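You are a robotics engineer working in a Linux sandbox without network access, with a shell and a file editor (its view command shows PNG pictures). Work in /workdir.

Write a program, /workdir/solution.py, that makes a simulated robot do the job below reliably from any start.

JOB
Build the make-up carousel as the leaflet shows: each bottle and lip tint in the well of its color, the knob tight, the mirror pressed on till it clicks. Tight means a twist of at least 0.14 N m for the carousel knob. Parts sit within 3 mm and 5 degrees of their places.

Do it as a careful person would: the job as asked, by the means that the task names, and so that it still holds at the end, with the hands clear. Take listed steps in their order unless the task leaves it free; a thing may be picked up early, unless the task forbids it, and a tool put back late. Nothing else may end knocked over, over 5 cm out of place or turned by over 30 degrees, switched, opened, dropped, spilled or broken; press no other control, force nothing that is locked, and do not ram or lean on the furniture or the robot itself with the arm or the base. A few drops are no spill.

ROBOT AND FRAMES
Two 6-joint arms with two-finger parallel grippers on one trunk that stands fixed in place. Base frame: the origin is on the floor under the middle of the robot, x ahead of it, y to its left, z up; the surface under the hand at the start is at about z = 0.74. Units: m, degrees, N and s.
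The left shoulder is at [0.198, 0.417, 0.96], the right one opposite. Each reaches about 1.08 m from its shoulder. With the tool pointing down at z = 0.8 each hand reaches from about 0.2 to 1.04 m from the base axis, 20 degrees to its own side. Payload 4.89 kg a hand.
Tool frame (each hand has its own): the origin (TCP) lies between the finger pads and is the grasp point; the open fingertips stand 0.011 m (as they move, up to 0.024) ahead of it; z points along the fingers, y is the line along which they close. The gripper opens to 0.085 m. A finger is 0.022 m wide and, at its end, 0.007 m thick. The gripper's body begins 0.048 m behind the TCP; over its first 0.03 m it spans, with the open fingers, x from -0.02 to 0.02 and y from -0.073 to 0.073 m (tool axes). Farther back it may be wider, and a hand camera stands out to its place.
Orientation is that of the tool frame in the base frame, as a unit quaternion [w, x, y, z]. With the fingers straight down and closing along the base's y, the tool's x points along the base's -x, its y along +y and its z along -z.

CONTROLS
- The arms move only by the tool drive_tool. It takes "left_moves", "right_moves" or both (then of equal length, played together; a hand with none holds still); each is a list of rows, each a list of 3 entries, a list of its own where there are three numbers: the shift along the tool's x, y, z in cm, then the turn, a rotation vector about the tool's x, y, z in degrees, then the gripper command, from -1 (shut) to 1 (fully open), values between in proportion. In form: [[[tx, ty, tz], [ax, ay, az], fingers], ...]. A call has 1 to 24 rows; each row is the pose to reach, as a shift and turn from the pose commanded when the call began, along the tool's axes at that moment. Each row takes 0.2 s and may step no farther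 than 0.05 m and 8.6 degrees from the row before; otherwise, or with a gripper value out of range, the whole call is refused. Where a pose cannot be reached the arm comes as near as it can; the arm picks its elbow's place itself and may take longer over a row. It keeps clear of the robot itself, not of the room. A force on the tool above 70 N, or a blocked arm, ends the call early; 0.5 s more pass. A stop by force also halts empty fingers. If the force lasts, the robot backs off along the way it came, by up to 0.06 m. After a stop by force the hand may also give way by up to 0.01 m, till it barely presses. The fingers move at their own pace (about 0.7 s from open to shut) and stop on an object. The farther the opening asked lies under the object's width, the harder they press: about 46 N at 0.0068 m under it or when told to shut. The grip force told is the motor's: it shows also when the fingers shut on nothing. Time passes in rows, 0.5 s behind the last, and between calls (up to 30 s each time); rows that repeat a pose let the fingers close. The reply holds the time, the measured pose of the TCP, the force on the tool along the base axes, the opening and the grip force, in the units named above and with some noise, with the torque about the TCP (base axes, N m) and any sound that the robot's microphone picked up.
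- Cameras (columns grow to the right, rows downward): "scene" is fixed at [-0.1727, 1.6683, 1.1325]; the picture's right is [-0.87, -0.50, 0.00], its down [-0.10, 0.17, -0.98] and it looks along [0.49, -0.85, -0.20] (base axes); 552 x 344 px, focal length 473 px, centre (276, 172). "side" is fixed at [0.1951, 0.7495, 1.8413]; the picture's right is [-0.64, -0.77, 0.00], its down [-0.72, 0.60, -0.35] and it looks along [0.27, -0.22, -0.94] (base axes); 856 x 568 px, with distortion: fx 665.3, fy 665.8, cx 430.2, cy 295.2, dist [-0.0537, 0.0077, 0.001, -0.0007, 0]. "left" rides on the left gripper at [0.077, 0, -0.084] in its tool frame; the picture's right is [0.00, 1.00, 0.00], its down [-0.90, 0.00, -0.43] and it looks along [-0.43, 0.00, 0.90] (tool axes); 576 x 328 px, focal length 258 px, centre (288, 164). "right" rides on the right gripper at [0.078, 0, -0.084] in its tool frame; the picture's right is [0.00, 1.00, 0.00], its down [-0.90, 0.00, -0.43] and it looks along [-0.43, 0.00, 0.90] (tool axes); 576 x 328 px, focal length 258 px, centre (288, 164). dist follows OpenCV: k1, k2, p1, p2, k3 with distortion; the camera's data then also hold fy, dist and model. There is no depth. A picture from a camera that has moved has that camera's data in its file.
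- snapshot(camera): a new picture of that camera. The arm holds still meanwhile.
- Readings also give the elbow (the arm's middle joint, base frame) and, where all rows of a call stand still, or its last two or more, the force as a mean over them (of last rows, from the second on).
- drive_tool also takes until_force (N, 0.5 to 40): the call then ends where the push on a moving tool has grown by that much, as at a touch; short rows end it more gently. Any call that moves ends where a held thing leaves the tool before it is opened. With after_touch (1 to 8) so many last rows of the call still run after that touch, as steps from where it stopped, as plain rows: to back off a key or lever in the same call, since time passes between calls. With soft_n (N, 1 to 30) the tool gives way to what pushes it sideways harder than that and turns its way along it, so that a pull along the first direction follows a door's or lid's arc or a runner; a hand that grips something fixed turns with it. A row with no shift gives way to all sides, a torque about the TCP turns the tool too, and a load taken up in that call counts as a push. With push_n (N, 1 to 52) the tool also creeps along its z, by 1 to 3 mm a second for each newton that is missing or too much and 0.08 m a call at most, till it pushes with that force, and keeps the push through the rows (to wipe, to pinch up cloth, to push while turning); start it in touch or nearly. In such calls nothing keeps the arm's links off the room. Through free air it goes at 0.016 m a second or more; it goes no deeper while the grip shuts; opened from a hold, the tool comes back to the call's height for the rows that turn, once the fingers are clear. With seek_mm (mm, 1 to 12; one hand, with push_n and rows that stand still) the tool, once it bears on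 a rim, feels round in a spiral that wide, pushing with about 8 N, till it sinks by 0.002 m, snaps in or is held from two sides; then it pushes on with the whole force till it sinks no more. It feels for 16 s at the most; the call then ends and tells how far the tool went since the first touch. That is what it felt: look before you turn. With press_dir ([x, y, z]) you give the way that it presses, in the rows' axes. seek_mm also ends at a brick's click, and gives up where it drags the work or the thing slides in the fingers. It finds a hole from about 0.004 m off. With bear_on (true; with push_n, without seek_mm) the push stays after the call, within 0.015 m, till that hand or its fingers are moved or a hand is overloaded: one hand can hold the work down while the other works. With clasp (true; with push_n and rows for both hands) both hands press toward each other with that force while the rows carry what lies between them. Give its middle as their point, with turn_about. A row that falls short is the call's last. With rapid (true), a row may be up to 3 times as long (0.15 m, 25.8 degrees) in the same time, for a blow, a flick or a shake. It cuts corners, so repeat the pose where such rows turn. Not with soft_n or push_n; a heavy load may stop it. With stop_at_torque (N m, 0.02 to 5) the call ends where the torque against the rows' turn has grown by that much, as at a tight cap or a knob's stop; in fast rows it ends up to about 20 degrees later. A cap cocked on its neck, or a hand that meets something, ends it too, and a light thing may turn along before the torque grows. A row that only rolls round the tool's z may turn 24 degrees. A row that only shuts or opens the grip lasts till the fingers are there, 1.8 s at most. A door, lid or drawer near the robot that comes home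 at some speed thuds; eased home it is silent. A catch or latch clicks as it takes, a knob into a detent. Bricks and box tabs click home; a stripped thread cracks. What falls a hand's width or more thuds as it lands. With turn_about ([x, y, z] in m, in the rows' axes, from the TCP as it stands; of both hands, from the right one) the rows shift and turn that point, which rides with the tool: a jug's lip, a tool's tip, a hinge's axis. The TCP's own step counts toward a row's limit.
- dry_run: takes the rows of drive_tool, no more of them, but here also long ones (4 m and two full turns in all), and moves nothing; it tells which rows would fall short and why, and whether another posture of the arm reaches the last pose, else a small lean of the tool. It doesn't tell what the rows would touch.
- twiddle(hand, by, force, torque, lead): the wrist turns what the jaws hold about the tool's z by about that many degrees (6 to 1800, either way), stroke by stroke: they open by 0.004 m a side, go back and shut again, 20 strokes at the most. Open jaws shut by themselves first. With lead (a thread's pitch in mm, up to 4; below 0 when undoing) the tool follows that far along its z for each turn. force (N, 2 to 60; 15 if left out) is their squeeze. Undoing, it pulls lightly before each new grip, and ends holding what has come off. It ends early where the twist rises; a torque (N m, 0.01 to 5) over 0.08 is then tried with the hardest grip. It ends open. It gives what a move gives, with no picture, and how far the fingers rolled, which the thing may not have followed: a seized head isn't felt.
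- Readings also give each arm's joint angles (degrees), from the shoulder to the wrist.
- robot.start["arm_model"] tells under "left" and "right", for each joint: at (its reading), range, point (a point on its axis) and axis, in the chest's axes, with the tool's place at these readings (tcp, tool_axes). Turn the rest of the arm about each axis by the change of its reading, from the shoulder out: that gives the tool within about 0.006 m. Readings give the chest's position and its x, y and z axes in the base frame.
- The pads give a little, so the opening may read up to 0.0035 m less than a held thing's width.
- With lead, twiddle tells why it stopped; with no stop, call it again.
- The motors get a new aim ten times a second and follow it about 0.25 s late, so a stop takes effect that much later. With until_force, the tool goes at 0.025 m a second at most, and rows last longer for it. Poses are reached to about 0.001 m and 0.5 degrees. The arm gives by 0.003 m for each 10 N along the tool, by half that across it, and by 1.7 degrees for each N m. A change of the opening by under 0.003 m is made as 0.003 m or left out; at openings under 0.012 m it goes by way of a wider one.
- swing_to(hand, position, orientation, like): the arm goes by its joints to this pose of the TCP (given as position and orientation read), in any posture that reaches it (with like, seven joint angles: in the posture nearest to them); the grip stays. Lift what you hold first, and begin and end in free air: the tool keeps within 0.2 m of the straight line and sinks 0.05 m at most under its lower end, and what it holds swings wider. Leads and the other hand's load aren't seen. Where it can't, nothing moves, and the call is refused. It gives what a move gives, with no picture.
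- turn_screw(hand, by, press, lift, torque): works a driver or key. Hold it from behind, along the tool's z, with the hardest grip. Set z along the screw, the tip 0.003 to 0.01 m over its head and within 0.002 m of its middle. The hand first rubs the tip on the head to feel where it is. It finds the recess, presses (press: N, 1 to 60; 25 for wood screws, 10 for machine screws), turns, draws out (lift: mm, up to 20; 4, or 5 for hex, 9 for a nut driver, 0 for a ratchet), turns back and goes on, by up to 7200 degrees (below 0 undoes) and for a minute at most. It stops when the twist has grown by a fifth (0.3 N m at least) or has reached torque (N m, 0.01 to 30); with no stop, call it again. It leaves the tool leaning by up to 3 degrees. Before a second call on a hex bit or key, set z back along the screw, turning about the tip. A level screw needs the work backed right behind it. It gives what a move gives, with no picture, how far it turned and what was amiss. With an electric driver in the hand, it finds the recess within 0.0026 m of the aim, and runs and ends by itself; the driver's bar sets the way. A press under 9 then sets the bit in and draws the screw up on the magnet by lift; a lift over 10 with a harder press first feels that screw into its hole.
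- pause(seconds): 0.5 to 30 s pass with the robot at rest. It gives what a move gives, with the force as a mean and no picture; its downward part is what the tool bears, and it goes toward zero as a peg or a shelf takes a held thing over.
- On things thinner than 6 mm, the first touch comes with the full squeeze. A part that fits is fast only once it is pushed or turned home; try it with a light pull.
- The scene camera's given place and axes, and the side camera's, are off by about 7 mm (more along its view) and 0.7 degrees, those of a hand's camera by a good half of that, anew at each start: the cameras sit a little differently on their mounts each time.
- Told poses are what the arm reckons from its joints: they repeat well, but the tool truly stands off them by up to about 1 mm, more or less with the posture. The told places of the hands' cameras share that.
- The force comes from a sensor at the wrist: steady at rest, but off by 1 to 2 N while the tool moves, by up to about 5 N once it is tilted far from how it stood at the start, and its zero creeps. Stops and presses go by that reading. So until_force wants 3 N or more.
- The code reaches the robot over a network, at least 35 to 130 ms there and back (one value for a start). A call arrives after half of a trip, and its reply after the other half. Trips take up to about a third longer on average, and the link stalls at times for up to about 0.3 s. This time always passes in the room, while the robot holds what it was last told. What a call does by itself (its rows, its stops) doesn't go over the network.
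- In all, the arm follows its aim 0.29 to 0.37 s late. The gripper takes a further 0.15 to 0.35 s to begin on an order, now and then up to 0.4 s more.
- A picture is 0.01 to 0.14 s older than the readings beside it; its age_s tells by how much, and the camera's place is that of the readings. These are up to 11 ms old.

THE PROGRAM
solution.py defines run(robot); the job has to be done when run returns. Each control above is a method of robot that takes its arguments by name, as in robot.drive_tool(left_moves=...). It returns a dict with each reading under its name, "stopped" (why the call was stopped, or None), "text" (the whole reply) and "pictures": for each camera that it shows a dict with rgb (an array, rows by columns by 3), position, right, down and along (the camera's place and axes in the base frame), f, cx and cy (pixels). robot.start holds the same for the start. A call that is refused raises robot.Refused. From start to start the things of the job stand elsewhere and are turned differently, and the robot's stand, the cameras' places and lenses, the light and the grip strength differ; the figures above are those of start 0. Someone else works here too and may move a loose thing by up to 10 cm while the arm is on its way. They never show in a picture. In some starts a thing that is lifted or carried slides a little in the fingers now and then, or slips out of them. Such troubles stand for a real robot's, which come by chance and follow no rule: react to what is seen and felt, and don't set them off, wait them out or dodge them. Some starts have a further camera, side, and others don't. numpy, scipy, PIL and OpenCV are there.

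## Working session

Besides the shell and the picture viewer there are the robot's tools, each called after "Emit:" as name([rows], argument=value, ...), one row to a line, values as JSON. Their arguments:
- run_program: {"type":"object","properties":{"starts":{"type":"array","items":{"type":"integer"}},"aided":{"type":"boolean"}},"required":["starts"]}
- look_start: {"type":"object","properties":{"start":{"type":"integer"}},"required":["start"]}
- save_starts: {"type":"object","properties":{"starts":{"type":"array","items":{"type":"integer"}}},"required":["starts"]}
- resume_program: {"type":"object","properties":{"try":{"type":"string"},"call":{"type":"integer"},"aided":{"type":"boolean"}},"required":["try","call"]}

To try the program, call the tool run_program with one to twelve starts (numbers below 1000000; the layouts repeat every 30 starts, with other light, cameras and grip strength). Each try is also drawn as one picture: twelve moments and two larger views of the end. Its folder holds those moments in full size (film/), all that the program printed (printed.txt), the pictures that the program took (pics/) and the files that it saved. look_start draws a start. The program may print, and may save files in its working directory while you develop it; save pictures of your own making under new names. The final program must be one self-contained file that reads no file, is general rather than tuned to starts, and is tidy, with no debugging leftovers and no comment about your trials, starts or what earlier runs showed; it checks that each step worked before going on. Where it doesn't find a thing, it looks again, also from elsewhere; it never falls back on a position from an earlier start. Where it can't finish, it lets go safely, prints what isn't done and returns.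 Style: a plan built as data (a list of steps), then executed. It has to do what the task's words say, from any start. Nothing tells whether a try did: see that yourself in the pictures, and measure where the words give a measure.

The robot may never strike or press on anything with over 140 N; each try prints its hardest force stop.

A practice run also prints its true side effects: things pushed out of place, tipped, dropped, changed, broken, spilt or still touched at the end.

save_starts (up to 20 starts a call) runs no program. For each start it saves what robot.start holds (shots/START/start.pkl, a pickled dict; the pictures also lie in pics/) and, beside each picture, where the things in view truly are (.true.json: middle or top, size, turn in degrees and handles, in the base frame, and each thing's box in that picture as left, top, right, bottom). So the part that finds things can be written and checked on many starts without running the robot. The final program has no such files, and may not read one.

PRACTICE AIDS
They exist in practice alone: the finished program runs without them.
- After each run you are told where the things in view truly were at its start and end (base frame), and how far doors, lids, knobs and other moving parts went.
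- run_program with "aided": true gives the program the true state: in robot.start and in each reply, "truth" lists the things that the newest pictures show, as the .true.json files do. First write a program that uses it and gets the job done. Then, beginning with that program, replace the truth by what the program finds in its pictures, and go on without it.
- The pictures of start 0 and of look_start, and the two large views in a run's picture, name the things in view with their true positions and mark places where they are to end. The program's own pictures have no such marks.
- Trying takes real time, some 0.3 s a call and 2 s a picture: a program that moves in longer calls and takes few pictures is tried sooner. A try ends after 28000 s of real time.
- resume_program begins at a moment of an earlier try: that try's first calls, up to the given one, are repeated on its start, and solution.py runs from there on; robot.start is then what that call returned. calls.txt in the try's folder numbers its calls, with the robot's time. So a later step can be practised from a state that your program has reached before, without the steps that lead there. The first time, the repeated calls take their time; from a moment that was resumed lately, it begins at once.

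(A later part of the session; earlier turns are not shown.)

```bash
cd /workdir; cat src/g_hand.py src/h_search.py
```

```text
# ---------------------------------------------------------------------------
# Moving a hand
# ---------------------------------------------------------------------------

ROW_SHIFT, ROW_TURN, MAX_ROWS = 0.04, 8.0, 22
TRANSIT_HEIGHT = 0.076
SEATED = 1.5 * MM
# Steps aside for a second look: how far, and how much higher.
SIDE_STEPS = [(0.04, 0.0), (0.04, 0.025), (0.025, 0.0), (0.05, 0.05), (0.09, 0.025), (0.14, 0.025)]


class Setback(Exception):
    """An attempt that went wrong; the step may be tried again."""


def straight(start, goal, step=ROW_SHIFT):
    distance, angle = start.gap(goal)
    count = max(1, int(np.ceil(max(distance / step, angle / ROW_TURN))))
    return [start.blend(goal, (k + 1) / count) for k in range(count)]


def through(poses, step=ROW_SHIFT):
    """Rows along straight lines from the first pose through all the others."""
    return [row for a, b in itertools.pairwise(poses) if max(a.gap(b)) > 1e-6
            for row in straight(a, b, step)] or [poses[-1]]


class Hand:
    def __init__(self, robot, side, scene):
        self.robot, self.side, self.scene = robot, side, scene
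        self.arm = Kinematics(robot.start, side)
        self.partner = None
        self.asked = FULL_OPENING
        self.load, self.grip = None, None
        self.read(robot.start)
        self.camera = Camera(robot.start["pictures"][side], self.pose)
        outward = -self.arm.sense
        self.rest = Pose(self.arm.base + toward(42 * outward) * 0.44 + UP * 0.15, tool_axes(55 * outward))

    def read(self, reply):
        w, x, y, z = reply[f"{self.side}_orientation"]
        self.pose = Pose(reply[f"{self.side}_position"], Rotation.from_quat([x, y, z, w]).as_matrix())
        self.opening = reply[f"{self.side}_width"]
        self.force = np.array(reply[f"{self.side}_contact_force"])
        self.torque = np.array(reply[f"{self.side}_ft_torque"])
        if self.load:
            self.load.pose = self.pose @ self.grip
        return reply

    def rows(self, path):
        jaws = float(np.clip(2 * self.asked / FULL_OPENING - 1, -1, 1))
        rows, last = [], np.zeros(3)
        for step in (self.pose.inverse @ pose for pose in path):
            rotation = turn_of(step.R)
            last = min(rotation, rotation - 360 * unit(rotation), key=lambda each: np.linalg.norm(each - last))
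            rows.append([(step.p * 100).tolist(), last.tolist(), jaws])
        return {f"{self.side}_moves": rows}

    def drive(self, path, **options):
        """Plays the poses as rows and returns the last reply, which tells of any stop."""
        for first in range(0, len(path), MAX_ROWS):
            rows = path[first:first + MAX_ROWS]
            rows = straight(self.pose, rows[0], 0.048)[:-1] + rows
            reply = self.read(self.robot.drive_tool(**self.rows(rows), **options))
            if reply["stopped"]:
                break
        return reply

    def follow(self, path):
        """Plays a path through free air."""
        reply = self.drive(path + path[-1:])
        distance, angle = self.pose.gap(path[-1])
        if reply["stopped"] or distance > 0.006 or angle > 2.5:
            raise Setback(f"the {self.side} arm fell short: {reply['stopped'] or 'out of reach'}")

    def move(self, *goals, step=ROW_SHIFT):
        self.follow(through([self.pose, *goals], step))

    def lower(self, goal, force, step=5 * MM):
        """Goes down to the goal until something pushes back, and tells how far above it the hand is."""
        self.drive(straight(self.pose, goal, step), until_force=force)
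        return self.pose.p[2] - goal.p[2]

    def press_down(self, goal):
        """Pushes a tight part down to the goal or as far as it will go, and eases off again."""
        start = self.force[2]
        for _ in range(14):
            before = self.pose.p[2]
            self.drive(straight(self.pose, self.pose.raised(-np.clip(before - goal.p[2], 3 * MM, 0.05)), 5 * MM))
            stalled = before - self.pose.p[2] < 0.7 * MM
            if (stalled and self.pose.p[2] - goal.p[2] < SEATED) or self.force[2] - start > 50:
                break
        self.lower(self.pose.raised(-0.012), 6.0, 2 * MM)

    def jaws(self, opening):
        self.asked = opening
        return self.drive([self.pose])

    def look(self):
        picture = self.robot.snapshot(camera=self.side)["pictures"][self.side]
        return View(picture["rgb"], self.camera, self.pose, self.opening, self.load, self.grip)

    def look_from_both_sides(self, subject):
        """Pictures of a thing from the left and the right of where the hand is, as far as there is room."""
        home, solids, views = self.pose, self.solids(), []
        obstacles = self.scene.obstacles([self.load], home.p)
        around = [other.placed for other in self.scene.besides(subject, self.load)]
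        needed, way_back = min(0.008, clearance(solids, home, obstacles) - MM), []
        for side in (-90, 90):
            for shift, rise in SIDE_STEPS:
                way = [home.raised(rise), home.raised(rise).moved(toward(heading_of(home.R) + side) * shift)]
                sight = Sight(self.camera, way[1], self.opening, self.load, self.grip)
                if (self.can_take(way[1]) and outline(sight, subject, around, 6.0).share > 0.25
                        and all(clearance(solids, pose, obstacles) >= needed for pose in through(way, 0.01))):
                    self.move(*way_back, *way)
                    views.append(self.look())
                    way_back = way[:1] if rise else []
                    break
        if way_back:
            self.move(*way_back)
        return views

    def solids(self):
        """The gripper and its load in the tool frame."""
        load = [(self.grip, self.load.shape.pieces)] if self.load else []
        return Solids((Pose(), gripper_pieces(self.opening)), *load)

    def can_take(self, pose):
        """Whether the arm reaches the pose and keeps off the table, the leaflet and the other arm."""
        solution = self.arm.solve(pose)
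        if solution is None:
            return False
        joints = solution[1][3:]
        if joints[:, 2].min() < self.scene.level + 0.08:
            return False
        if np.linalg.norm(self.scene.leaflet[::7, None] - joints, axis=2).min(initial=1.0) < 0.085:
            return False
        resting = np.vstack([self.partner.rest.p, self.partner.rest.p + UP * self.arm.TOOL])
        return np.linalg.norm(np.vstack([joints, pose.p])[:, None] - resting, axis=2).min() > 0.24

    def swing(self, start, goal):
        """Rows that swing the wrist round the arm's base and roll the tool within its range."""
        ends = []
        for pose in (start, goal):
            wrist = self.arm.wrist_centre(pose) - self.arm.base
            radius, swing, heading = np.hypot(wrist[0], wrist[1]), bearing_of(wrist), heading_of(pose.R)
            middle = swing - self.arm.sense * np.degrees(np.arcsin(min(1, self.arm.OFFSET / radius)))
            ends.append([radius, swing, middle + wrap(heading - middle), pose.p[2]])
        ends = np.array(ends)
        tilts = [Pose(R=turn(z=-end[2]) @ pose.R) for end, pose in zip(ends, (start, goal))]
        poses = []
        for share in np.linspace(0, 1, 81):
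            radius, swing, heading, height = ends[0] + (ends[1] - ends[0]) * share
            axes = turn(z=heading) @ tilts[0].blend(tilts[1], share).R
            point = self.arm.base + toward(swing) * radius + self.arm.TOOL * axes[:, 2]
            poses.append(Pose([point[0], point[1], height], axes))
        rows = [start]
        for pose, after in itertools.pairwise(poses):
            distance, angle = rows[-1].gap(after)
            if distance > ROW_SHIFT or angle > ROW_TURN:
                rows.append(pose)
        return rows[1:] + [goal]

    def within_reach(self, pose):
        """The pose, drawn in toward the base as far as the arm needs."""
        inward = -toward(bearing_of(self.arm.wrist_centre(pose) - self.arm.base))
        for pull in np.arange(0.0, 0.2, 0.01):
            if self.arm.solve(pose.moved(inward * pull)):
                return pose.moved(inward * pull)
        return pose

    def route(self, goal):
        """The lowest free way to the goal: up, across and down. None if there is none."""
        margin = 0.024 if self.load else 0.012
        solids, obstacles, ends = self.solids(), self.scene.obstacles([self.load]), (self.pose, goal)
        room = [clearance(solids, end, obstacles, margin + MM) - MM for end in ends]
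        floor = self.scene.level + (TRANSIT_HEIGHT if flat_distance(self.pose.p, goal.p) > 0.03 else 0.003)

        def is_free(pose):
            needed = min(margin, *(free + 0.3 * pose.gap(end)[0] for free, end in zip(room, ends)))
            return (self.can_take(pose) and solids.lowest(pose) > floor
                    and clearance(solids, pose, obstacles, margin) >= needed - 1e-6)

        for height in min(self.pose.p[2], goal.p[2]) + np.arange(0.0, 0.42, 0.02):
            a, b = (self.within_reach(end.raised(max(0.0, height - end.p[2]))) for end in ends)
            across = self.swing(a, b)
            fine = through([a, *across], 0.02)
            if all(map(is_free, [a, b] + fine[len(fine) // 2:] + fine[:len(fine) // 2])) and all(
                    clearance(solids, pose, obstacles) >= min(free, 0.004)
                    for leg, free in zip(([self.pose, a], [b, goal]), room) for pose in through(leg, 0.015)):
                return through([self.pose, a, *across, goal])
        return None

    def reaches(self, path):
        """Asks the robot whether its own body is in the way."""
        picks = np.unique(np.linspace(0, len(path) - 1, 16).round().astype(int))
        try:
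            reply = self.robot.dry_run(**self.rows([path[i] for i in picks]))
        except self.robot.Refused:
            return True
        return "fall short" not in reply["text"]

    def travel(self, goal, then=()):
        """Goes to the goal if there is a way, and one on from there through the further poses."""
        if goal is not self.rest:
            self.partner.park()
        path = self.route(goal)
        if path is None or not self.reaches(path + through([goal, *then])):
            return False
        self.follow(path)
        return True

    def park(self):
        if self.pose.gap(self.rest)[0] > 0.02 and not self.travel(self.rest):
            raise Setback(f"no way to park the {self.side} arm")

    def view(self, target, distance, heading, lean, spread=90):
        """A picture of the target, taken as nearly as can be from the direction asked, or None."""
        solids, obstacles = self.solids(), self.scene.obstacles([self.load], target)
        options = sorted(itertools.product(range(-spread, spread + 1, 15), range(-30, 46, 5)),
                         key=lambda option: 0.3 * abs(option[0]) + abs(option[1] - lean))
        poses = (Pose(target, tool_axes(heading + side, tilt)) @ Pose(-(CAMERA_ON_TOOL @ (UP * distance)))
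                 for side, tilt in options)
        free = (pose for pose in poses if self.can_take(pose) and clearance(solids, pose, obstacles) > 0.015
                and solids.lowest(pose) > self.scene.level + TRANSIT_HEIGHT)
        for pose in itertools.islice(free, 0, 30, 3):
            if self.travel(pose):
                return self.look()
        return None


# ---------------------------------------------------------------------------
# Finding the tray and the parts in pictures
# ---------------------------------------------------------------------------

SEARCH_PITCH = 3 * MM
TRAY_BORDER = 5.5 * MM
FOUND, SURE = 0.48, 0.68


def painted(views, points, paint):
    """The mean over the views of a paint at these points, and how many views show each."""
    total, count = np.zeros((2, *points.shape[:-1]))
    for view in views:
        pixels = view.project(points)
        shown = view.contains(pixels) & (sample(view.uncovered(), pixels) > 0.99)
        total += shown * sample(view.paint(paint), pixels)
        count += shown
    return total / np.maximum(count, 1), count


def largest_patch(mask, least):
    labels, count = ndimage.label(ndimage.binary_opening(mask, iterations=3))
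    sizes = np.bincount(labels.ravel())[1:]
    return labels == sizes.argmax() + 1 if count and sizes.max() > least else None


def find_tray(views, level):
    """The tray's frame (y away from the robot) and half sizes, and whether all of it was seen."""
    pitch = 0.003
    grid = level_grid(Pose([0.7, 0.0, level], turn(z=20)), (0.8, 1.2), pitch)
    purple, seen = painted(views, grid, "tray")
    region = largest_patch(purple > 0.45, 0.01 / pitch ** 2)
    if region is None:
        return None
    centre, size, angle = cv2.minAreaRect(grid[region][:, :2].astype(np.float32))
    if size[0] < size[1]:
        size, angle = size[::-1], angle + 90
    if toward(angle + 90)[:2] @ centre < 0:
        angle += 180
    tray, half = Pose([*centre, level], turn(z=angle)), np.array(size) / 2 + TRAY_BORDER
    around = (np.abs((tray.inverse @ grid)[..., :2]) < half + 0.02).all(-1)
    return tray, half, (seen[around] > 0).mean() > 0.95


def find_leaflet(scene, views):
    """The ends of the leaflet's lower edge; if it isn't seen, all the room behind the tray."""
    pitch, (half_length, half_depth) = 0.003, scene.tray_half
    behind = scene.tray @ Pose([0.0, half_depth + 0.14, -TRAY_THICKNESS])
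    grid = level_grid(behind, (half_length + 0.1, 0.13), pitch)
    white = ndimage.binary_closing(painted(views, grid, "steel")[0] > 0.55, iterations=3)
    region = largest_patch(white, 0.008 / pitch ** 2)
    if region is not None:
        hull = cv2.convexHull((behind.inverse @ grid[region])[:, :2].astype(np.float32))
        corners = np.pad(cv2.approxPolyDP(hull, 0.008, True)[:, 0], ((0, 0), (0, 1)))
        left, right = max(zip(corners, np.roll(corners, -1, 0)), key=lambda side: side[1][0] - side[0][0])
        if right[0] - left[0] > 0.3:
            return behind @ np.array([left + 0.02 * unit(left - right), right + 0.02 * unit(right - left)])
    return behind @ np.array([[-half_length, -0.12, 0.0], [half_length, -0.12, 0.0]])


@functools.cache
def probes(kind):
    """Points just inside the part, which have their piece's paint, and just outside, which don't."""
    shape, groups = SHAPES[kind], {}
    for piece in shape.pieces:
        if piece.paint:
            skin = piece.pose.inverse @ surface_points([piece], 5 * MM)
            inside = piece.pose @ (skin * np.maximum(1 - 2 * MM / piece.half, 0.0))
            outside = piece.pose @ (skin * (1 + 5 * MM / piece.half))
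            outside = outside[Solids((Pose(), shape.pieces)).distance(outside) > 3 * MM]
            groups.setdefault((piece.paint, 1.0), []).extend(inside)
            groups.setdefault((piece.paint, -0.5), []).extend(outside)
    chance = np.random.default_rng(0)
    return {key: chance.permutation(points)[:40] for key, points in groups.items() if points}


class PaintVolume:
    """How strongly the views agree on a paint at each place over the table."""

    def __init__(self, scene, views, known, region=None):
        centre, half = region or (scene.tray.p, scene.tray_half + (0.14, 0.12))
        self.scene, self.views = scene, views
        self.grid = level_grid(Pose(centre, scene.tray.R), half, SEARCH_PITCH)
        self.grid[..., 2] = scene.ground(self.grid)
        self.masks = [view.uncovered(known) for view in views]
        self.layers = {}
        table = sum(painted(views, self.grid, paint)[0] for paint in ("tray", "wood")) > 0.6
        self.on_table = ndimage.binary_fill_holes(
            ndimage.distance_transform_edt(~ndimage.binary_opening(table, iterations=3)) < 9)
        if len(scene.leaflet):
            self.on_table &= KDTree(scene.leaflet[:, :2]).query(self.grid[..., :2])[0] > 0.012

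    def layer(self, paint, index):
        if (paint, index) not in self.layers:
            points = (self.grid + UP * index * SEARCH_PITCH).astype(np.float32)
            total, count = np.zeros((2, *points.shape[:2]), np.float32)
            for view, mask in zip(self.views, self.masks):
                pixels = view.project(points).astype(np.float32)
                shown = cv2.remap(mask, pixels, None, cv2.INTER_NEAREST)
                total += shown * cv2.remap(view.paint(paint), pixels, None, cv2.INTER_LINEAR)
                count += shown
            self.layers[paint, index] = np.pad((total / (count + 0.3)) ** 1.3, 40)
        return self.layers[paint, index]

    def match(self, kind, stance):
        """For each place of the grid, how well the part in that stance explains the paints."""
        rows, columns = self.grid.shape[:2]
        merits = {paint: np.zeros((rows, columns), np.float32) for paint, _ in probes(kind)}
        for (paint, sign), points in probes(kind).items():
            cells = np.round((stance @ points) / SEARCH_PITCH).astype(int)
            cells = cells[(cells[:, 2] >= 0) & (cells[:, 2] < 26)] + (40, 40, 0)
            for x, y, z in cells:
                merits[paint] += self.layer(paint, z)[y:y + rows, x:x + columns] * np.float32(sign / len(cells))
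        floors = [np.maximum(merit, 0) + (0.01 if paint in BOTTLES + TINTS else 0.1) for paint, merit in merits.items()]
        return np.prod(floors, 0) ** (1 / len(floors)) * self.on_table

    def seeds(self, kind, stance, count):
        """The likeliest places of the part in one stance, each with its poses for all turns."""
        shape = SHAPES[kind]
        period = shape.symmetry if stance.tilt < 1 else 180 if shape.flips and stance.tilt > 89 else 360
        stances = [Pose(R=turn(z=yaw)) @ stance for yaw in np.arange(0, max(period, 1), 10)]
        merits = np.array([self.match(kind, each) for each in stances])
        best = merits.max(0)
        peaks = np.argwhere((best == ndimage.maximum_filter(best, 7)) & (best > max(0.12, 0.4 * best.max())))
        for y, x in sorted(peaks, key=lambda peak: -best[tuple(peak)])[:count]:
            top, left = max(0, y - 4), max(0, x - 4)
            near = merits[:, top:y + 5, left:x + 5]
            spots = [np.unravel_index(each.argmax(), each.shape) for each in near]
            order = np.argsort(-near.max((1, 2)))[:36 if shape.shiny else 4]
            yield [Pose(self.grid[top + spots[k][0], left + spots[k][1]], self.scene.tray.R) @ stances[k]
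                   for k in order]


def agreement(thing, views, others, shifts=np.zeros((1, 3))):
    """How well the pictures bear out the thing's edges and paints, from 0 to 1, for each shift."""
    around = [other.placed for other in others if other is not thing]
    solids = Solids(thing.placed)
    supports, paints, spills = [], {}, [np.zeros((len(shifts), 1))]
    for view in views:
        edges = outline(view, thing, around, 3.0 if len(shifts) == 1 else 4.5)
        if len(edges.points) < 8 or edges.share < 0.25:
            continue
        moves = (view.project(thing.middle + shifts) - view.project(thing.middle))[:, None]
        supports.append(view.edge_support(edges.pixels + moves, edges.normals))
        inner = view.pixels_around(thing, 12)
        pixels = np.vstack([inner, edges.pixels + 2.5 * edges.normals, edges.pixels - 2.5 * edges.normals])
        depth, index = solids.cast(view.camera.p, view.rays(pixels))
        shown = depth < in_the_way(view, thing, around).cast(view.camera.p, view.rays(pixels), MM)[0]
        hit, count = np.isfinite(depth)[len(inner):], len(edges.pixels)
        spilt = ~hit & np.roll(hit, count)
        names = np.array([piece.paint for piece in solids.pieces])[index]
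        for name in set(names[shown]) - {""}:
            paints.setdefault(name, []).append(sample(view.paint(name), pixels[shown & (names == name)] + moves))
            beside = pixels[len(inner):][spilt & (np.roll(names[len(inner):], count) == name)]
            spills.append(sample(view.paint(name), beside + moves))
    if not paints:
        return np.zeros(len(shifts))
    paints = [np.hstack(values) for values in paints.values()]
    colour = np.average([values.mean(1) for values in paints], 0, [values.shape[1] ** 0.5 for values in paints])
    colour = np.minimum(colour / 0.7, 1.0) * (1 - 0.6 * np.hstack(spills).mean(1))
    return np.hstack(supports).mean(1) ** 0.7 * colour ** 0.5


def by_score(thing):
    return thing.score


def shift_grid(reach, pitch, heights):
    ticks = np.arange(-reach, reach + pitch / 2, pitch)
    return np.stack(np.meshgrid(ticks, ticks, heights), -1).reshape(-1, 3) * MM


def shifted(thing, views, others, shifts):
    scores = agreement(thing, views, others, shifts)
    return Thing(thing.kind, thing.pose.moved(shifts[scores.argmax()]), scores.max())


def fitted(thing, views, others):
    thing = Thing(thing.kind, thing.pose)
    fit([thing], [resting_tie(thing, views)], views, others, reaches=(2.5, 2, 2, 1.5))
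    thing.score = agreement(thing, views, others)[0]
    return thing


def best_of(kind, poses, views, others):
    """The thing that fits the views best, starting from about these poses."""
    deep = len(views) > 2
    coarse = shift_grid(7.5, 1.5, np.arange(-8, 9, 4) if deep else [0])
    fine = shift_grid(4.5, 0.75, np.arange(-6, 7, 1.5) if deep else [0])
    trials = sorted((shifted(Thing(kind, pose), views, others, coarse) for pose in poses), key=by_score)[-3:]
    if trials[-1].score < 0.25:
        return trials[-1]
    best = max((fitted(thing, views, others) for thing in trials), key=by_score)
    for _ in range(2):
        other = shifted(best, views, others, fine)
        if best.pose.gap(other.pose)[0] < 0.8 * MM:
            break
        best = max(best, fitted(other, views, others), key=by_score)
    return best


def best_spin(thing, views, others, spins):
    """The thing as the views show it to be turned about its axis, if it is a tier."""
    trials = [Thing(thing.kind, thing.pose @ Pose(R=turn(z=spin)))
              for spin in (spins if thing.shape.symmetry == 360 else [0])]
    for trial in trials:
        trial.score = agreement(trial, views, others)[0]
    return max(trials, key=by_score)


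def level_edge_support(thing, view):
    """How well the view bears out those edges of the thing that tell its height."""
    edges = outline(view, thing, step=2.0 if thing.shape.extent < 0.05 else 6.0)
    weights = ((view.project(edges.points - UP * MM) - edges.pixels) * edges.normals).sum(1) ** 2
    return weights @ view.edge_support(edges.pixels, edges.normals) / (weights.sum() + 1e-9)


def overlap(a, b):
    """Whether two things take up much of the same room."""
    small, large = sorted((a, b), key=lambda thing: thing.shape.extent)
    if np.linalg.norm(a.middle - b.middle) > a.shape.extent + b.shape.extent:
        return False
    return (Solids(large.placed).distance(small.pose @ small.shape.cloud[::3]) < 1.5 * MM).mean() > 0.25


def resting_tie(thing, views):
    """A resting part's freedom in a fit: several views may also tell its height and a lean."""
    if thing.pose.tilt < 2:
        upright = Pose(thing.pose.p, turn_onto(thing.pose.axis, UP) @ thing.pose.R)
        return Tie(upright, (6, 6, 3 if len(views) > 2 else 0.7), (0.05, 0.05, 10), Pose(thing.middle))
    if len(views) > 2:
        return Tie(thing.pose, (6, 6, 3), (5, 5, 10), Pose(thing.middle))
    return Tie(thing.pose, (6, 6, 0.7), (0.3, 0.3, 10), Pose(thing.middle))


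def search(scene, views, kinds, known, region=None, least=FOUND):
    """The things of these kinds that the views show beside the known ones, and their stands."""
    volume, found = PaintVolume(scene, views, known, region), []
    candidates = {kind: [] for kind in kinds}
    for kind, things in candidates.items():
        forms = [f"{kind} on {STANDS[kind][0]}", kind] if kind in STANDS else [kind]
        for form, stance in [(form, stance) for form in forms for stance in SHAPES[form].stances()]:
            for poses in volume.seeds(form, stance, kinds.count(kind) + 3):
                if sum(thing.score > SURE for thing in things) >= kinds.count(kind):
                    break
                if not any(overlap(Thing(form, poses[0]), other) for other in known):
                    things.append(best_of(form, poses, views, known))
    wanted = list(kinds)
    ranked = sorted(((kind, thing) for kind, things in candidates.items() for thing in things),
                    key=lambda pair: -pair[1].score - 0.05 * (pair[0] != pair[1].kind))
    search.candidates = ranked
    for kind, thing in ranked:
        if kind in wanted and thing.score > 0.7 * least and not any(overlap(thing, other) for other in found):
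            wanted.remove(kind)
            found.append(thing)
    for index, thing in enumerate(found if len(found) > 1 else []):
        found[index] = best_of(thing.kind, [thing.pose], views, known + found[:index] + found[index + 1:])
    return [part for thing in found if thing.score > least for part in off_stand(thing)]


def off_stand(thing):
    kind, _, stand = thing.kind.partition(" on ")
    if not stand:
        return [thing]
    return [Thing(kind, thing.pose @ Pose(UP * STANDS[kind][1]), thing.score), Thing(stand, thing.pose)]
```

```bash
cd /workdir; cat src/i_grasp.py src/j_look.py
```

```text
# ---------------------------------------------------------------------------
# Choosing how to take a part so that it can also be put in its place
# ---------------------------------------------------------------------------

ALL_ROUND = range(0, 360, 15)
HOVER = 0.06
LEAST_ROOM = 1.2 * MM


@dataclass(frozen=True)
class Hold:
    """Where the pads may press on a part: the line of contact in its frame and its width there (mm)."""
    width: float
    start: tuple
    end: tuple
    headings: tuple = ALL_ROUND


def band(width, low, high, headings=ALL_ROUND):
    return Hold(width, (0, 0, low), (0, 0, high), headings)


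HOLDS = {
    "bearing": [band(47.6, 0, 8.6)],
    "large tier": [band(25.2, 14, 33.6)],
    "divider": [band(4, 18, 50, (0, 180)), band(56, 15, 45, (90, 270))],
    "spacer": [band(25.4, 14, 45.9)],
    "small tier": [band(25.6, 14, 37.7)],
    "washer": [band(25.6, 0, 1.5)],
    "knob": [band(29.8, 0, 15.7)],
    "mirror": [Hold(2 * MIRROR_RADIUS, (0, -2.7, MIRROR_CENTRE), (0, 2.7, MIRROR_CENTRE), (90, 270)),
               band(18.8, 0, 13.3, (90, 270))],
    **{f"{colour} bottle": [band(15.7, 35, 61.3)] for colour in BOTTLES},
    **{f"{colour} tint": [band(18, 30, 65.4)] for colour in TINTS},
}


@dataclass(frozen=True, eq=False)
class Grasp:
    """A way to hold a part: the tool's pose in the part's frame, and the gap beside each open finger."""
    hold: Hold
    tool: Pose
    gap: float
    cost: float

    @property
    def width(self):
        return self.hold.width * MM

    @property
    def opening(self):
        return self.width + 2 * self.gap

    def turned(self, heading):
        return replace(self, tool=Pose(R=turn(z=heading)) @ self.tool)


@functools.cache
def grasps_of(hold):
    """The grasps of a hold at heading zero; the less of the pads bears, the more one costs."""
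    line = np.linspace(hold.start, hold.end, 40) * MM
    length, tip = math.dist(hold.start, hold.end), tip_reach(hold.width * MM)
    wanted = min(length, 17.0)
    anchors = np.linspace(hold.start, hold.end, int(length / 3.5) + 2) * MM
    back = Pose(R=turn(z=-hold.headings[0]))
    grasps = []
    slants = [(lean, bite) for lean in np.arange(-135, 136, 7.5)
              for bite in ((0, 1.2, 2.5) if length < 6 else (0,) if abs(lean) < 55 else (0, 5))]
    for (lean, bite), aside, anchor in itertools.product(slants, (0, -4.5, 4.5, -8.5, 8.5), anchors):
        tool = Pose(anchor, tool_axes(hold.headings[0], lean)) @ Pose([-aside * MM, 0, bite * MM - tip])
        on_pad = tool.inverse @ line
        margin = np.minimum(11 * MM - np.abs(on_pad[:, 0]), tip - on_pad[:, 2])
        contact = length * np.clip(margin / (2 * MM), 0, 1).mean()
        if contact > 0.45 * wanted:
            cost = 25 * max(0.0, 1 - contact / wanted) + 0.05 * contact + 0.25 * abs(aside)
            grasps += [Grasp(hold, back @ tool, 6 * MM, cost), Grasp(hold, back @ tool, 3 * MM, cost + 6)]
    return grasps


def lean_cost(grasp, part):
    """For each heading of the grasp, what the tool's lean costs with the part in this pose."""
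    up, along = part.R[2], grasp.tool.axis
    headings = np.radians(grasp.hold.headings)
    down = -(up[0] * np.cos(headings) + up[1] * np.sin(headings)) * along[0] - up[2] * along[2]
    lean = np.degrees(np.arccos(np.clip(down, -1, 1)))
    return np.where(lean < 76, 0.06 * lean + 0.002 * lean ** 2, np.inf)


@functools.cache
def gripper_solids(opening):
    return Solids((Pose(), gripper_pieces(opening)))


def both_ways_up(thing):
    over = thing.pose.turned(thing.pose.R @ turn(x=180) @ thing.pose.R.T, thing.middle)
    return [thing.pose, over][:1 + thing.shape.flips]


@dataclass
class Landing:
    """A pose in which a part may be let go, the height of the way down to it, and what it costs:
    as it is, and turned about the part's axis."""
    pose: Pose
    rise: float
    cost: float = 0.0
    spin_cost: float = 0.0


@dataclass
class Transfer:
    """How a part that stands at source gets to its goal."""
    hand: Hand
    grasp: Grasp
    source: Pose
    goal: Pose
    cost: float


class Planner:
    """Plans for one hand and one thing, as if the things in without were gone."""

    def __init__(self, hand, thing, without=()):
        self.hand, self.thing, self.scene = hand, thing, hand.scene
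        self.obstacles = self.scene.obstacles([thing, *without])
        self.strays = [other for other in self.scene.loose() if other not in (thing, *without) and other.kind != "foot"]

    def arm_cost(self, tool, width, rise, sunk):
        ends = tool, tool.raised(rise)
        if not (self.scene.is_above_ground(gripper_solids(width), tool.raised(sunk))
                and all(map(self.hand.can_take, ends))):
            return np.inf
        return 20 * max(map(self.hand.arm.strain, ends)) ** 2 + abs(self.hand.arm.solve(tool)[0][5]) / 90

    def room_cost(self, tool, grasp, rise):
        solids = gripper_solids(grasp.opening)
        hull = tool @ solids.corners
        low, high = hull.min(0) - 0.01, hull.max(0) + 0.01 + UP * rise
        near = self.obstacles[((self.obstacles > low) & (self.obstacles < high)).all(1)]
        room = clearance(gripper_solids(grasp.width), tool, near, 0.01)
        for height in np.arange(0, min(rise, near[:, 2].max(initial=0.0) - low[2]), 0.008):
            if room >= LEAST_ROOM:
                room = min(room, clearance(solids, tool.raised(height), near, 0.01))
        return 20 * (1 - room / 0.01) ** 2 if room >= LEAST_ROOM else np.inf

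    def ways_down(self, grasp, part, rise, limit):
        """For each heading, the cost of coming straight down to the grasp; infinite above the limit."""
        costs = lean_cost(grasp, part)
        sunk = -self.scene.height_over_ground(part @ self.thing.shape.cloud)
        for index, heading in enumerate(grasp.hold.headings):
            tool = part @ grasp.turned(heading).tool
            if costs[index] < limit:
                costs[index] += self.arm_cost(tool, grasp.width, rise, sunk if sunk > -2 * MM else 0.0)
            costs[index] += self.room_cost(tool, grasp, rise) if costs[index] < limit else np.inf
        return costs

    def fits_over(self, grasp, part):
        """Whether the open gripper keeps off the part itself as it goes straight up from it."""
        tool = part @ grasp.turned(grasp.hold.headings[0]).tool
        return all(clearance(gripper_solids(grasp.opening), tool.raised(height),
                             part @ self.thing.shape.cloud, 0.003) > 2 * MM for height in (0.0, 0.01, 0.02))

    def is_clear(self, landing):
        """Whether no loose part stands where this one is to come down."""
        solids = Solids((Pose(), self.thing.shape.pieces))
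        return all(clearance(solids, landing.pose.raised(height), other.pose @ other.shape.cloud) > 2 * MM
                   for other in self.strays for height in np.arange(0, 0.05, 0.004)
                   if flat_distance(other.middle, landing.pose.p) < other.shape.extent + self.thing.shape.extent)

    def transfer(self, landings, suits=None, thing_pose=None):
        """The best way to take the thing and let it go at one of the landings, or None."""
        sources = both_ways_up(Thing(self.thing.kind, thing_pose or self.thing.pose))
        choices = [(grasp.cost + lean_cost(grasp, source).min(), landing.cost + lean_cost(grasp, landing.pose).min(),
                    grasp, source, landing)
                   for landing in filter(self.is_clear, landings) for source in sources
                   for hold in HOLDS[self.thing.kind] for grasp in filter(suits, grasps_of(hold))]
        best, found = Transfer(None, None, None, None, 1000.0), 0
        for taking, leaving, grasp, source, landing in sorted(choices, key=lambda choice: choice[0] + choice[1]):
            if taking + leaving > best.cost - 1.5 or found > 12:
                break
            if not self.fits_over(grasp, landing.pose):
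                continue
            starts = grasp.cost + self.ways_down(grasp, source, HOVER, best.cost - grasp.cost - leaving)
            ends = landing.cost + self.ways_down(grasp, landing.pose, landing.rise,
                                                 best.cost - starts.min() - landing.cost)
            costs = starts[:, None] + ends + np.where(np.eye(len(ends)), 0.0, landing.spin_cost)
            found += costs.min() < np.inf
            if costs.min() < best.cost:
                first, last = (grasp.hold.headings[i] for i in np.unravel_index(costs.argmin(), costs.shape))
                best = Transfer(self.hand, grasp.turned(first), source,
                                landing.pose @ Pose(R=turn(z=last - first)), costs.min())
        return best if best.grasp else None

    def rests(self):
        """Poses in which the thing can be left on the tray, each with the landings that lead to it."""
        shape = self.thing.shape
        stance = shape.stances()[-1 if self.thing.kind == "divider" else 0]
        squat = stance.tilt < 1 and shape.height < 2.2 * shape.radius
        for spot in self.scene.free_spots(self.thing, self.hand.arm.base, 4):
            for yaw in range(0, 360, 45) if stance.tilt > 1 else [0]:
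                rest = Pose(spot, turn(z=yaw)) @ stance
                tipped = [rest.turned(turn(*toward(way) * 25), spot) for way in range(0, 360, 90) if squat]
                yield rest, [Landing(rest, HOVER, spin_cost=0.0 if stance.tilt < 1 else np.inf)] + [
                    Landing(pose.raised(-self.scene.height_over_ground(pose @ shape.cloud)), HOVER, 25.0)
                    for pose in tipped]


# ---------------------------------------------------------------------------
# Looking over the table
# ---------------------------------------------------------------------------

LARGE_PARTS = ["foot", "large tier", "small tier"]
FIXTURES = ["cup"] * 4 + ["peg"]
SEEN = 0.4
NEAR_SPINS, ALL_SPINS = range(-12, 13, 2), range(0, 360, 3)
SLIDES = np.arange(-3, 26, 0.5) * MM

# Places ahead of the robot at which to look for the tray.
TABLE_LOOKS = [(0.55, 0.45), (0.55, 0.0), (0.5, 0.8), (0.55, -0.3), (0.85, 0.3)]
# Looks at the tray: where, in shares of its half sizes, from how far, and the tool's lean.
TRAY_LOOKS = ([(x, -0.12, 0.35, -20) for x in (0.82, 0.27, -0.27, -0.82)]
              + [(x, -0.38, 0.33, 0) for x in (-0.55, 0.0, 0.55, 1.0)])
BORDER_LOOKS = ([(x, 0.8, 0.3, -20) for x in (1.1, 0.55, 0.0, -0.55, -1.1)]
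                + [(x, -1.0, 0.3, -25) for x in (-1.1, -0.55, 0.0, 0.55, 1.1)])
# Looks at one place: the change of heading, the tool's lean and the distance.
CALIBRATION_LOOKS = [(0, -20, 0.32), (0, 25, 0.19), (70, 15, 0.2), (0, -20, 0.19), (-70, 15, 0.2), (-100, -10, 0.24)]
CLOSE_LOOKS = [(65, 10, 0.19), (0, -20, 0.19), (-65, 10, 0.19)]
AREA_LOOKS = [(70, -5, 0.3), (0, -20, 0.3), (-70, -5, 0.3)]


class Lookout:
    """Keeps the scene true to what the hands' cameras show."""

    def __init__(self, scene, hands):
        self.scene, self.hands = scene, hands
        self.last_seen = {}

    def looks_at(self, hand, target, looks):
        outward = bearing_of(target - hand.arm.base)
        views = [hand.view(target, distance, outward + side, lean) for side, lean, distance in looks]
        return [view for view in views if view]

    def looks_over_tray(self, hand, looks):
        tray, half = self.scene.tray, self.scene.tray_half
        views = [hand.view(tray @ np.array([x * half[0], y * half[1], 0.0]), distance, bearing_of(tray.R[:, 1]), lean)
                 for x, y, distance, lean in looks]
        return [view for view in views if view]

    def lay_out(self, views):
        """Puts the tray and the leaflet into the scene and tells whether the whole tray was seen."""
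        found = find_tray(views, self.scene.level)
        if found:
            self.scene.set_tray(*found[:2])
            self.scene.set_leaflet(*find_leaflet(self.scene, views))
        return bool(found) and found[2]

    def survey(self):
        scene, hand, wide = self.scene, self.hands[0], []
        for x, y in TABLE_LOOKS:
            wide += filter(None, [hand.view(np.array([x, y, scene.level]), 0.56, 0, -20)])
            if len(wide) > 1 and self.lay_out(wide):
                break
            if len(wide) == 2 and scene.tray_half.any():
                wide += self.looks_over_tray(hand, [(0.5, 0, 0.56, -20), (-0.5, 0, 0.56, -20)])
                if self.lay_out(wide):
                    break
        if not scene.tray_half.any():
            raise Setback("the tray is nowhere to be seen")
        views = self.looks_over_tray(hand, TRAY_LOOKS)
        scene.things = search(scene, views, LARGE_PARTS, [], least=0.2)
        if not scene.things:
            raise Setback("neither the foot nor a tier is on the tray")
        self.fit_mount(scene.things, views, search=8)
        views += self.calibration_views(hand)
        self.fit_mount(scene.things, views, search=14)
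        self.lay_out(wide + views)
        for kinds in (["divider"] * 4, None, FIXTURES):
            scene.things += search(scene, views, kinds or scene.missing(), scene.things)
        self.fit_mount([thing for thing in scene.loose() if not thing.shape.shiny], views)
        hand.camera.calibrated = True
        if scene.missing():
            self.sweep(hand, BORDER_LOOKS, views)

    def calibration_views(self, hand):
        large = [thing for thing in self.scene.things if thing.kind in LARGE_PARTS]
        target = min(large, key=lambda thing: abs(flat_distance(thing.pose.p, hand.arm.base) - 0.6))
        return self.looks_at(hand, target.pose.p + UP * 0.012, CALIBRATION_LOOKS)

    def fit_mount(self, things, views, search=0):
        """Fits the things and the way the camera sits on the hand together."""
        ties = [Tie(thing.pose, (8, 8, 1), (0.1, 0.1, 8)) for thing in things]
        fit(things, ties, views, self.scene.besides(*things), search, mount_tie=Tie(Pose(), [4] * 3, [0.5] * 3))

    def calibrate(self, hand):
        if not hand.camera.calibrated:
            views = self.calibration_views(hand)
            poses = [(thing, thing.pose) for thing in self.scene.things]
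            self.fit_mount([thing for thing in self.scene.things if thing.kind in LARGE_PARTS], views, search=14)
            self.fit_mount([thing for thing in self.scene.things if thing.kind in KIT and not thing.shape.shiny], views)
            for thing, pose in poses:
                thing.pose = pose
            hand.camera.calibrated = True

    def sweep(self, hand, looks, earlier=()):
        views = [*earlier, *self.looks_over_tray(hand, looks)]
        self.scene.things += search(self.scene, views, self.scene.missing(), self.scene.things)

    def nearest_hand(self, point):
        """The hand that sees best there; one with a calibrated camera if it is near enough."""
        return min(self.hands, key=lambda hand: max(flat_distance(point, hand.arm.base), 0.6)
                   + 0.45 * (not hand.camera.calibrated))

    def lose(self, thing, place=None):
        self.scene.things.remove(thing)
        self.last_seen[thing.kind] = thing.middle if place is None else place

    def find(self, kind):
        """Looks for a missing part: where it was last seen, then over the tray, then all round it."""
        scene = self.scene
        if kind in self.last_seen:
            place = np.append(self.last_seen.pop(kind)[:2], scene.level)
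            hand = self.nearest_hand(place)
            self.calibrate(hand)
            views = self.looks_at(hand, place, AREA_LOOKS)
            scene.things += search(scene, views, scene.missing(), scene.things, (place, (0.15, 0.15)))
        for looks in (TRAY_LOOKS, BORDER_LOOKS):
            if not scene.loose(kind):
                self.sweep(self.hands[0], looks)
        if not scene.loose(kind):
            raise Setback(f"the {kind} is nowhere to be seen")

    def inspect(self, hand, thing):
        """Finds out from close by just how a thing lies."""
        views = self.looks_at(hand, thing.middle, CLOSE_LOOKS)
        others = self.scene.besides(thing)
        best = best_of(thing.kind, [thing.pose], views, others)
        if best.score < SURE:
            rivals = search(self.scene, views, [thing.kind], others, (thing.middle, (0.03, 0.03)), SEEN)
            best = max([best, *rivals[:1]], key=by_score)
        self.accept(thing, best)

    def confirm(self, thing, views):
        """Corrects a resting thing's place by fresh views."""
        self.accept(thing, best_of(thing.kind, [thing.pose], views, self.scene.besides(thing)))

    def accept(self, thing, seen):
        if seen.score < SEEN:
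            self.lose(thing)
            raise Setback(f"the {thing.kind} is no longer where it was")
        thing.pose, thing.score = seen.pose, seen.score

    def follow_host(self, host, views, load):
        """Corrects the place of a part of the carousel, and with it that of the others."""
        others = self.scene.besides(host, load)
        seen = best_spin(host, views[-2:], others, NEAR_SPINS)
        if seen.score < SURE:
            seen = best_spin(seen, views[-1:], others, ALL_SPINS)
        upright = Pose(seen.pose.p, turn_onto(seen.pose.axis, UP) @ seen.pose.R)
        fit([seen], [Tie(upright, (2, 2, 0.5), (0.05, 0.05, 10))], views, others, search=6)
        seen.score = agreement(seen, views, others)[0]
        if seen.score > SEEN:
            self.scene.relocate(host, seen.pose)
        return seen.score

    def follow_load(self, hand, view):
        """Corrects the load's place in the fingers: as they have centred it, or as it has slid or swung."""
        load, others = hand.load, self.scene.besides(hand.load)
        pads = Pose(hand.pose.p, turn(z=heading_of(hand.pose.R)))
        firm, loose = ((0.1, 1, 0.5), (0.1, 0.1, 2)), ((1, 1, 3), (1, 5, 2))
        held = best_spin(load, [view], others, NEAR_SPINS).pose
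        slid = max((held.raised(-drop) for drop in SLIDES),
                   key=lambda pose: level_edge_support(Thing(load.kind, pose), view))
        trials = []
        for pose, freedom, doubt in ((held, firm, 1.0), (slid, firm, 1.1), (held, loose, 1.25), (slid, loose, 1.35)):
            seen = Thing(load.kind, pose)
            fit([seen], [Tie(pose, *freedom, pads)], [view], others, search=3 if freedom is firm else 10)
            seen.score = agreement(seen, [view], others)[0]
            trials.append((seen.score * level_edge_support(seen, view) ** 0.5 / doubt, seen))
        print("merits", np.round([t[0] for t in trials], 2).tolist(), "slide", mm(held.p[2] - slid.p[2]))
        seen = max(trials, key=lambda trial: trial[0])[1]
        hand.grip, load.pose = hand.pose.inverse @ seen.pose, seen.pose
        return seen.score
```

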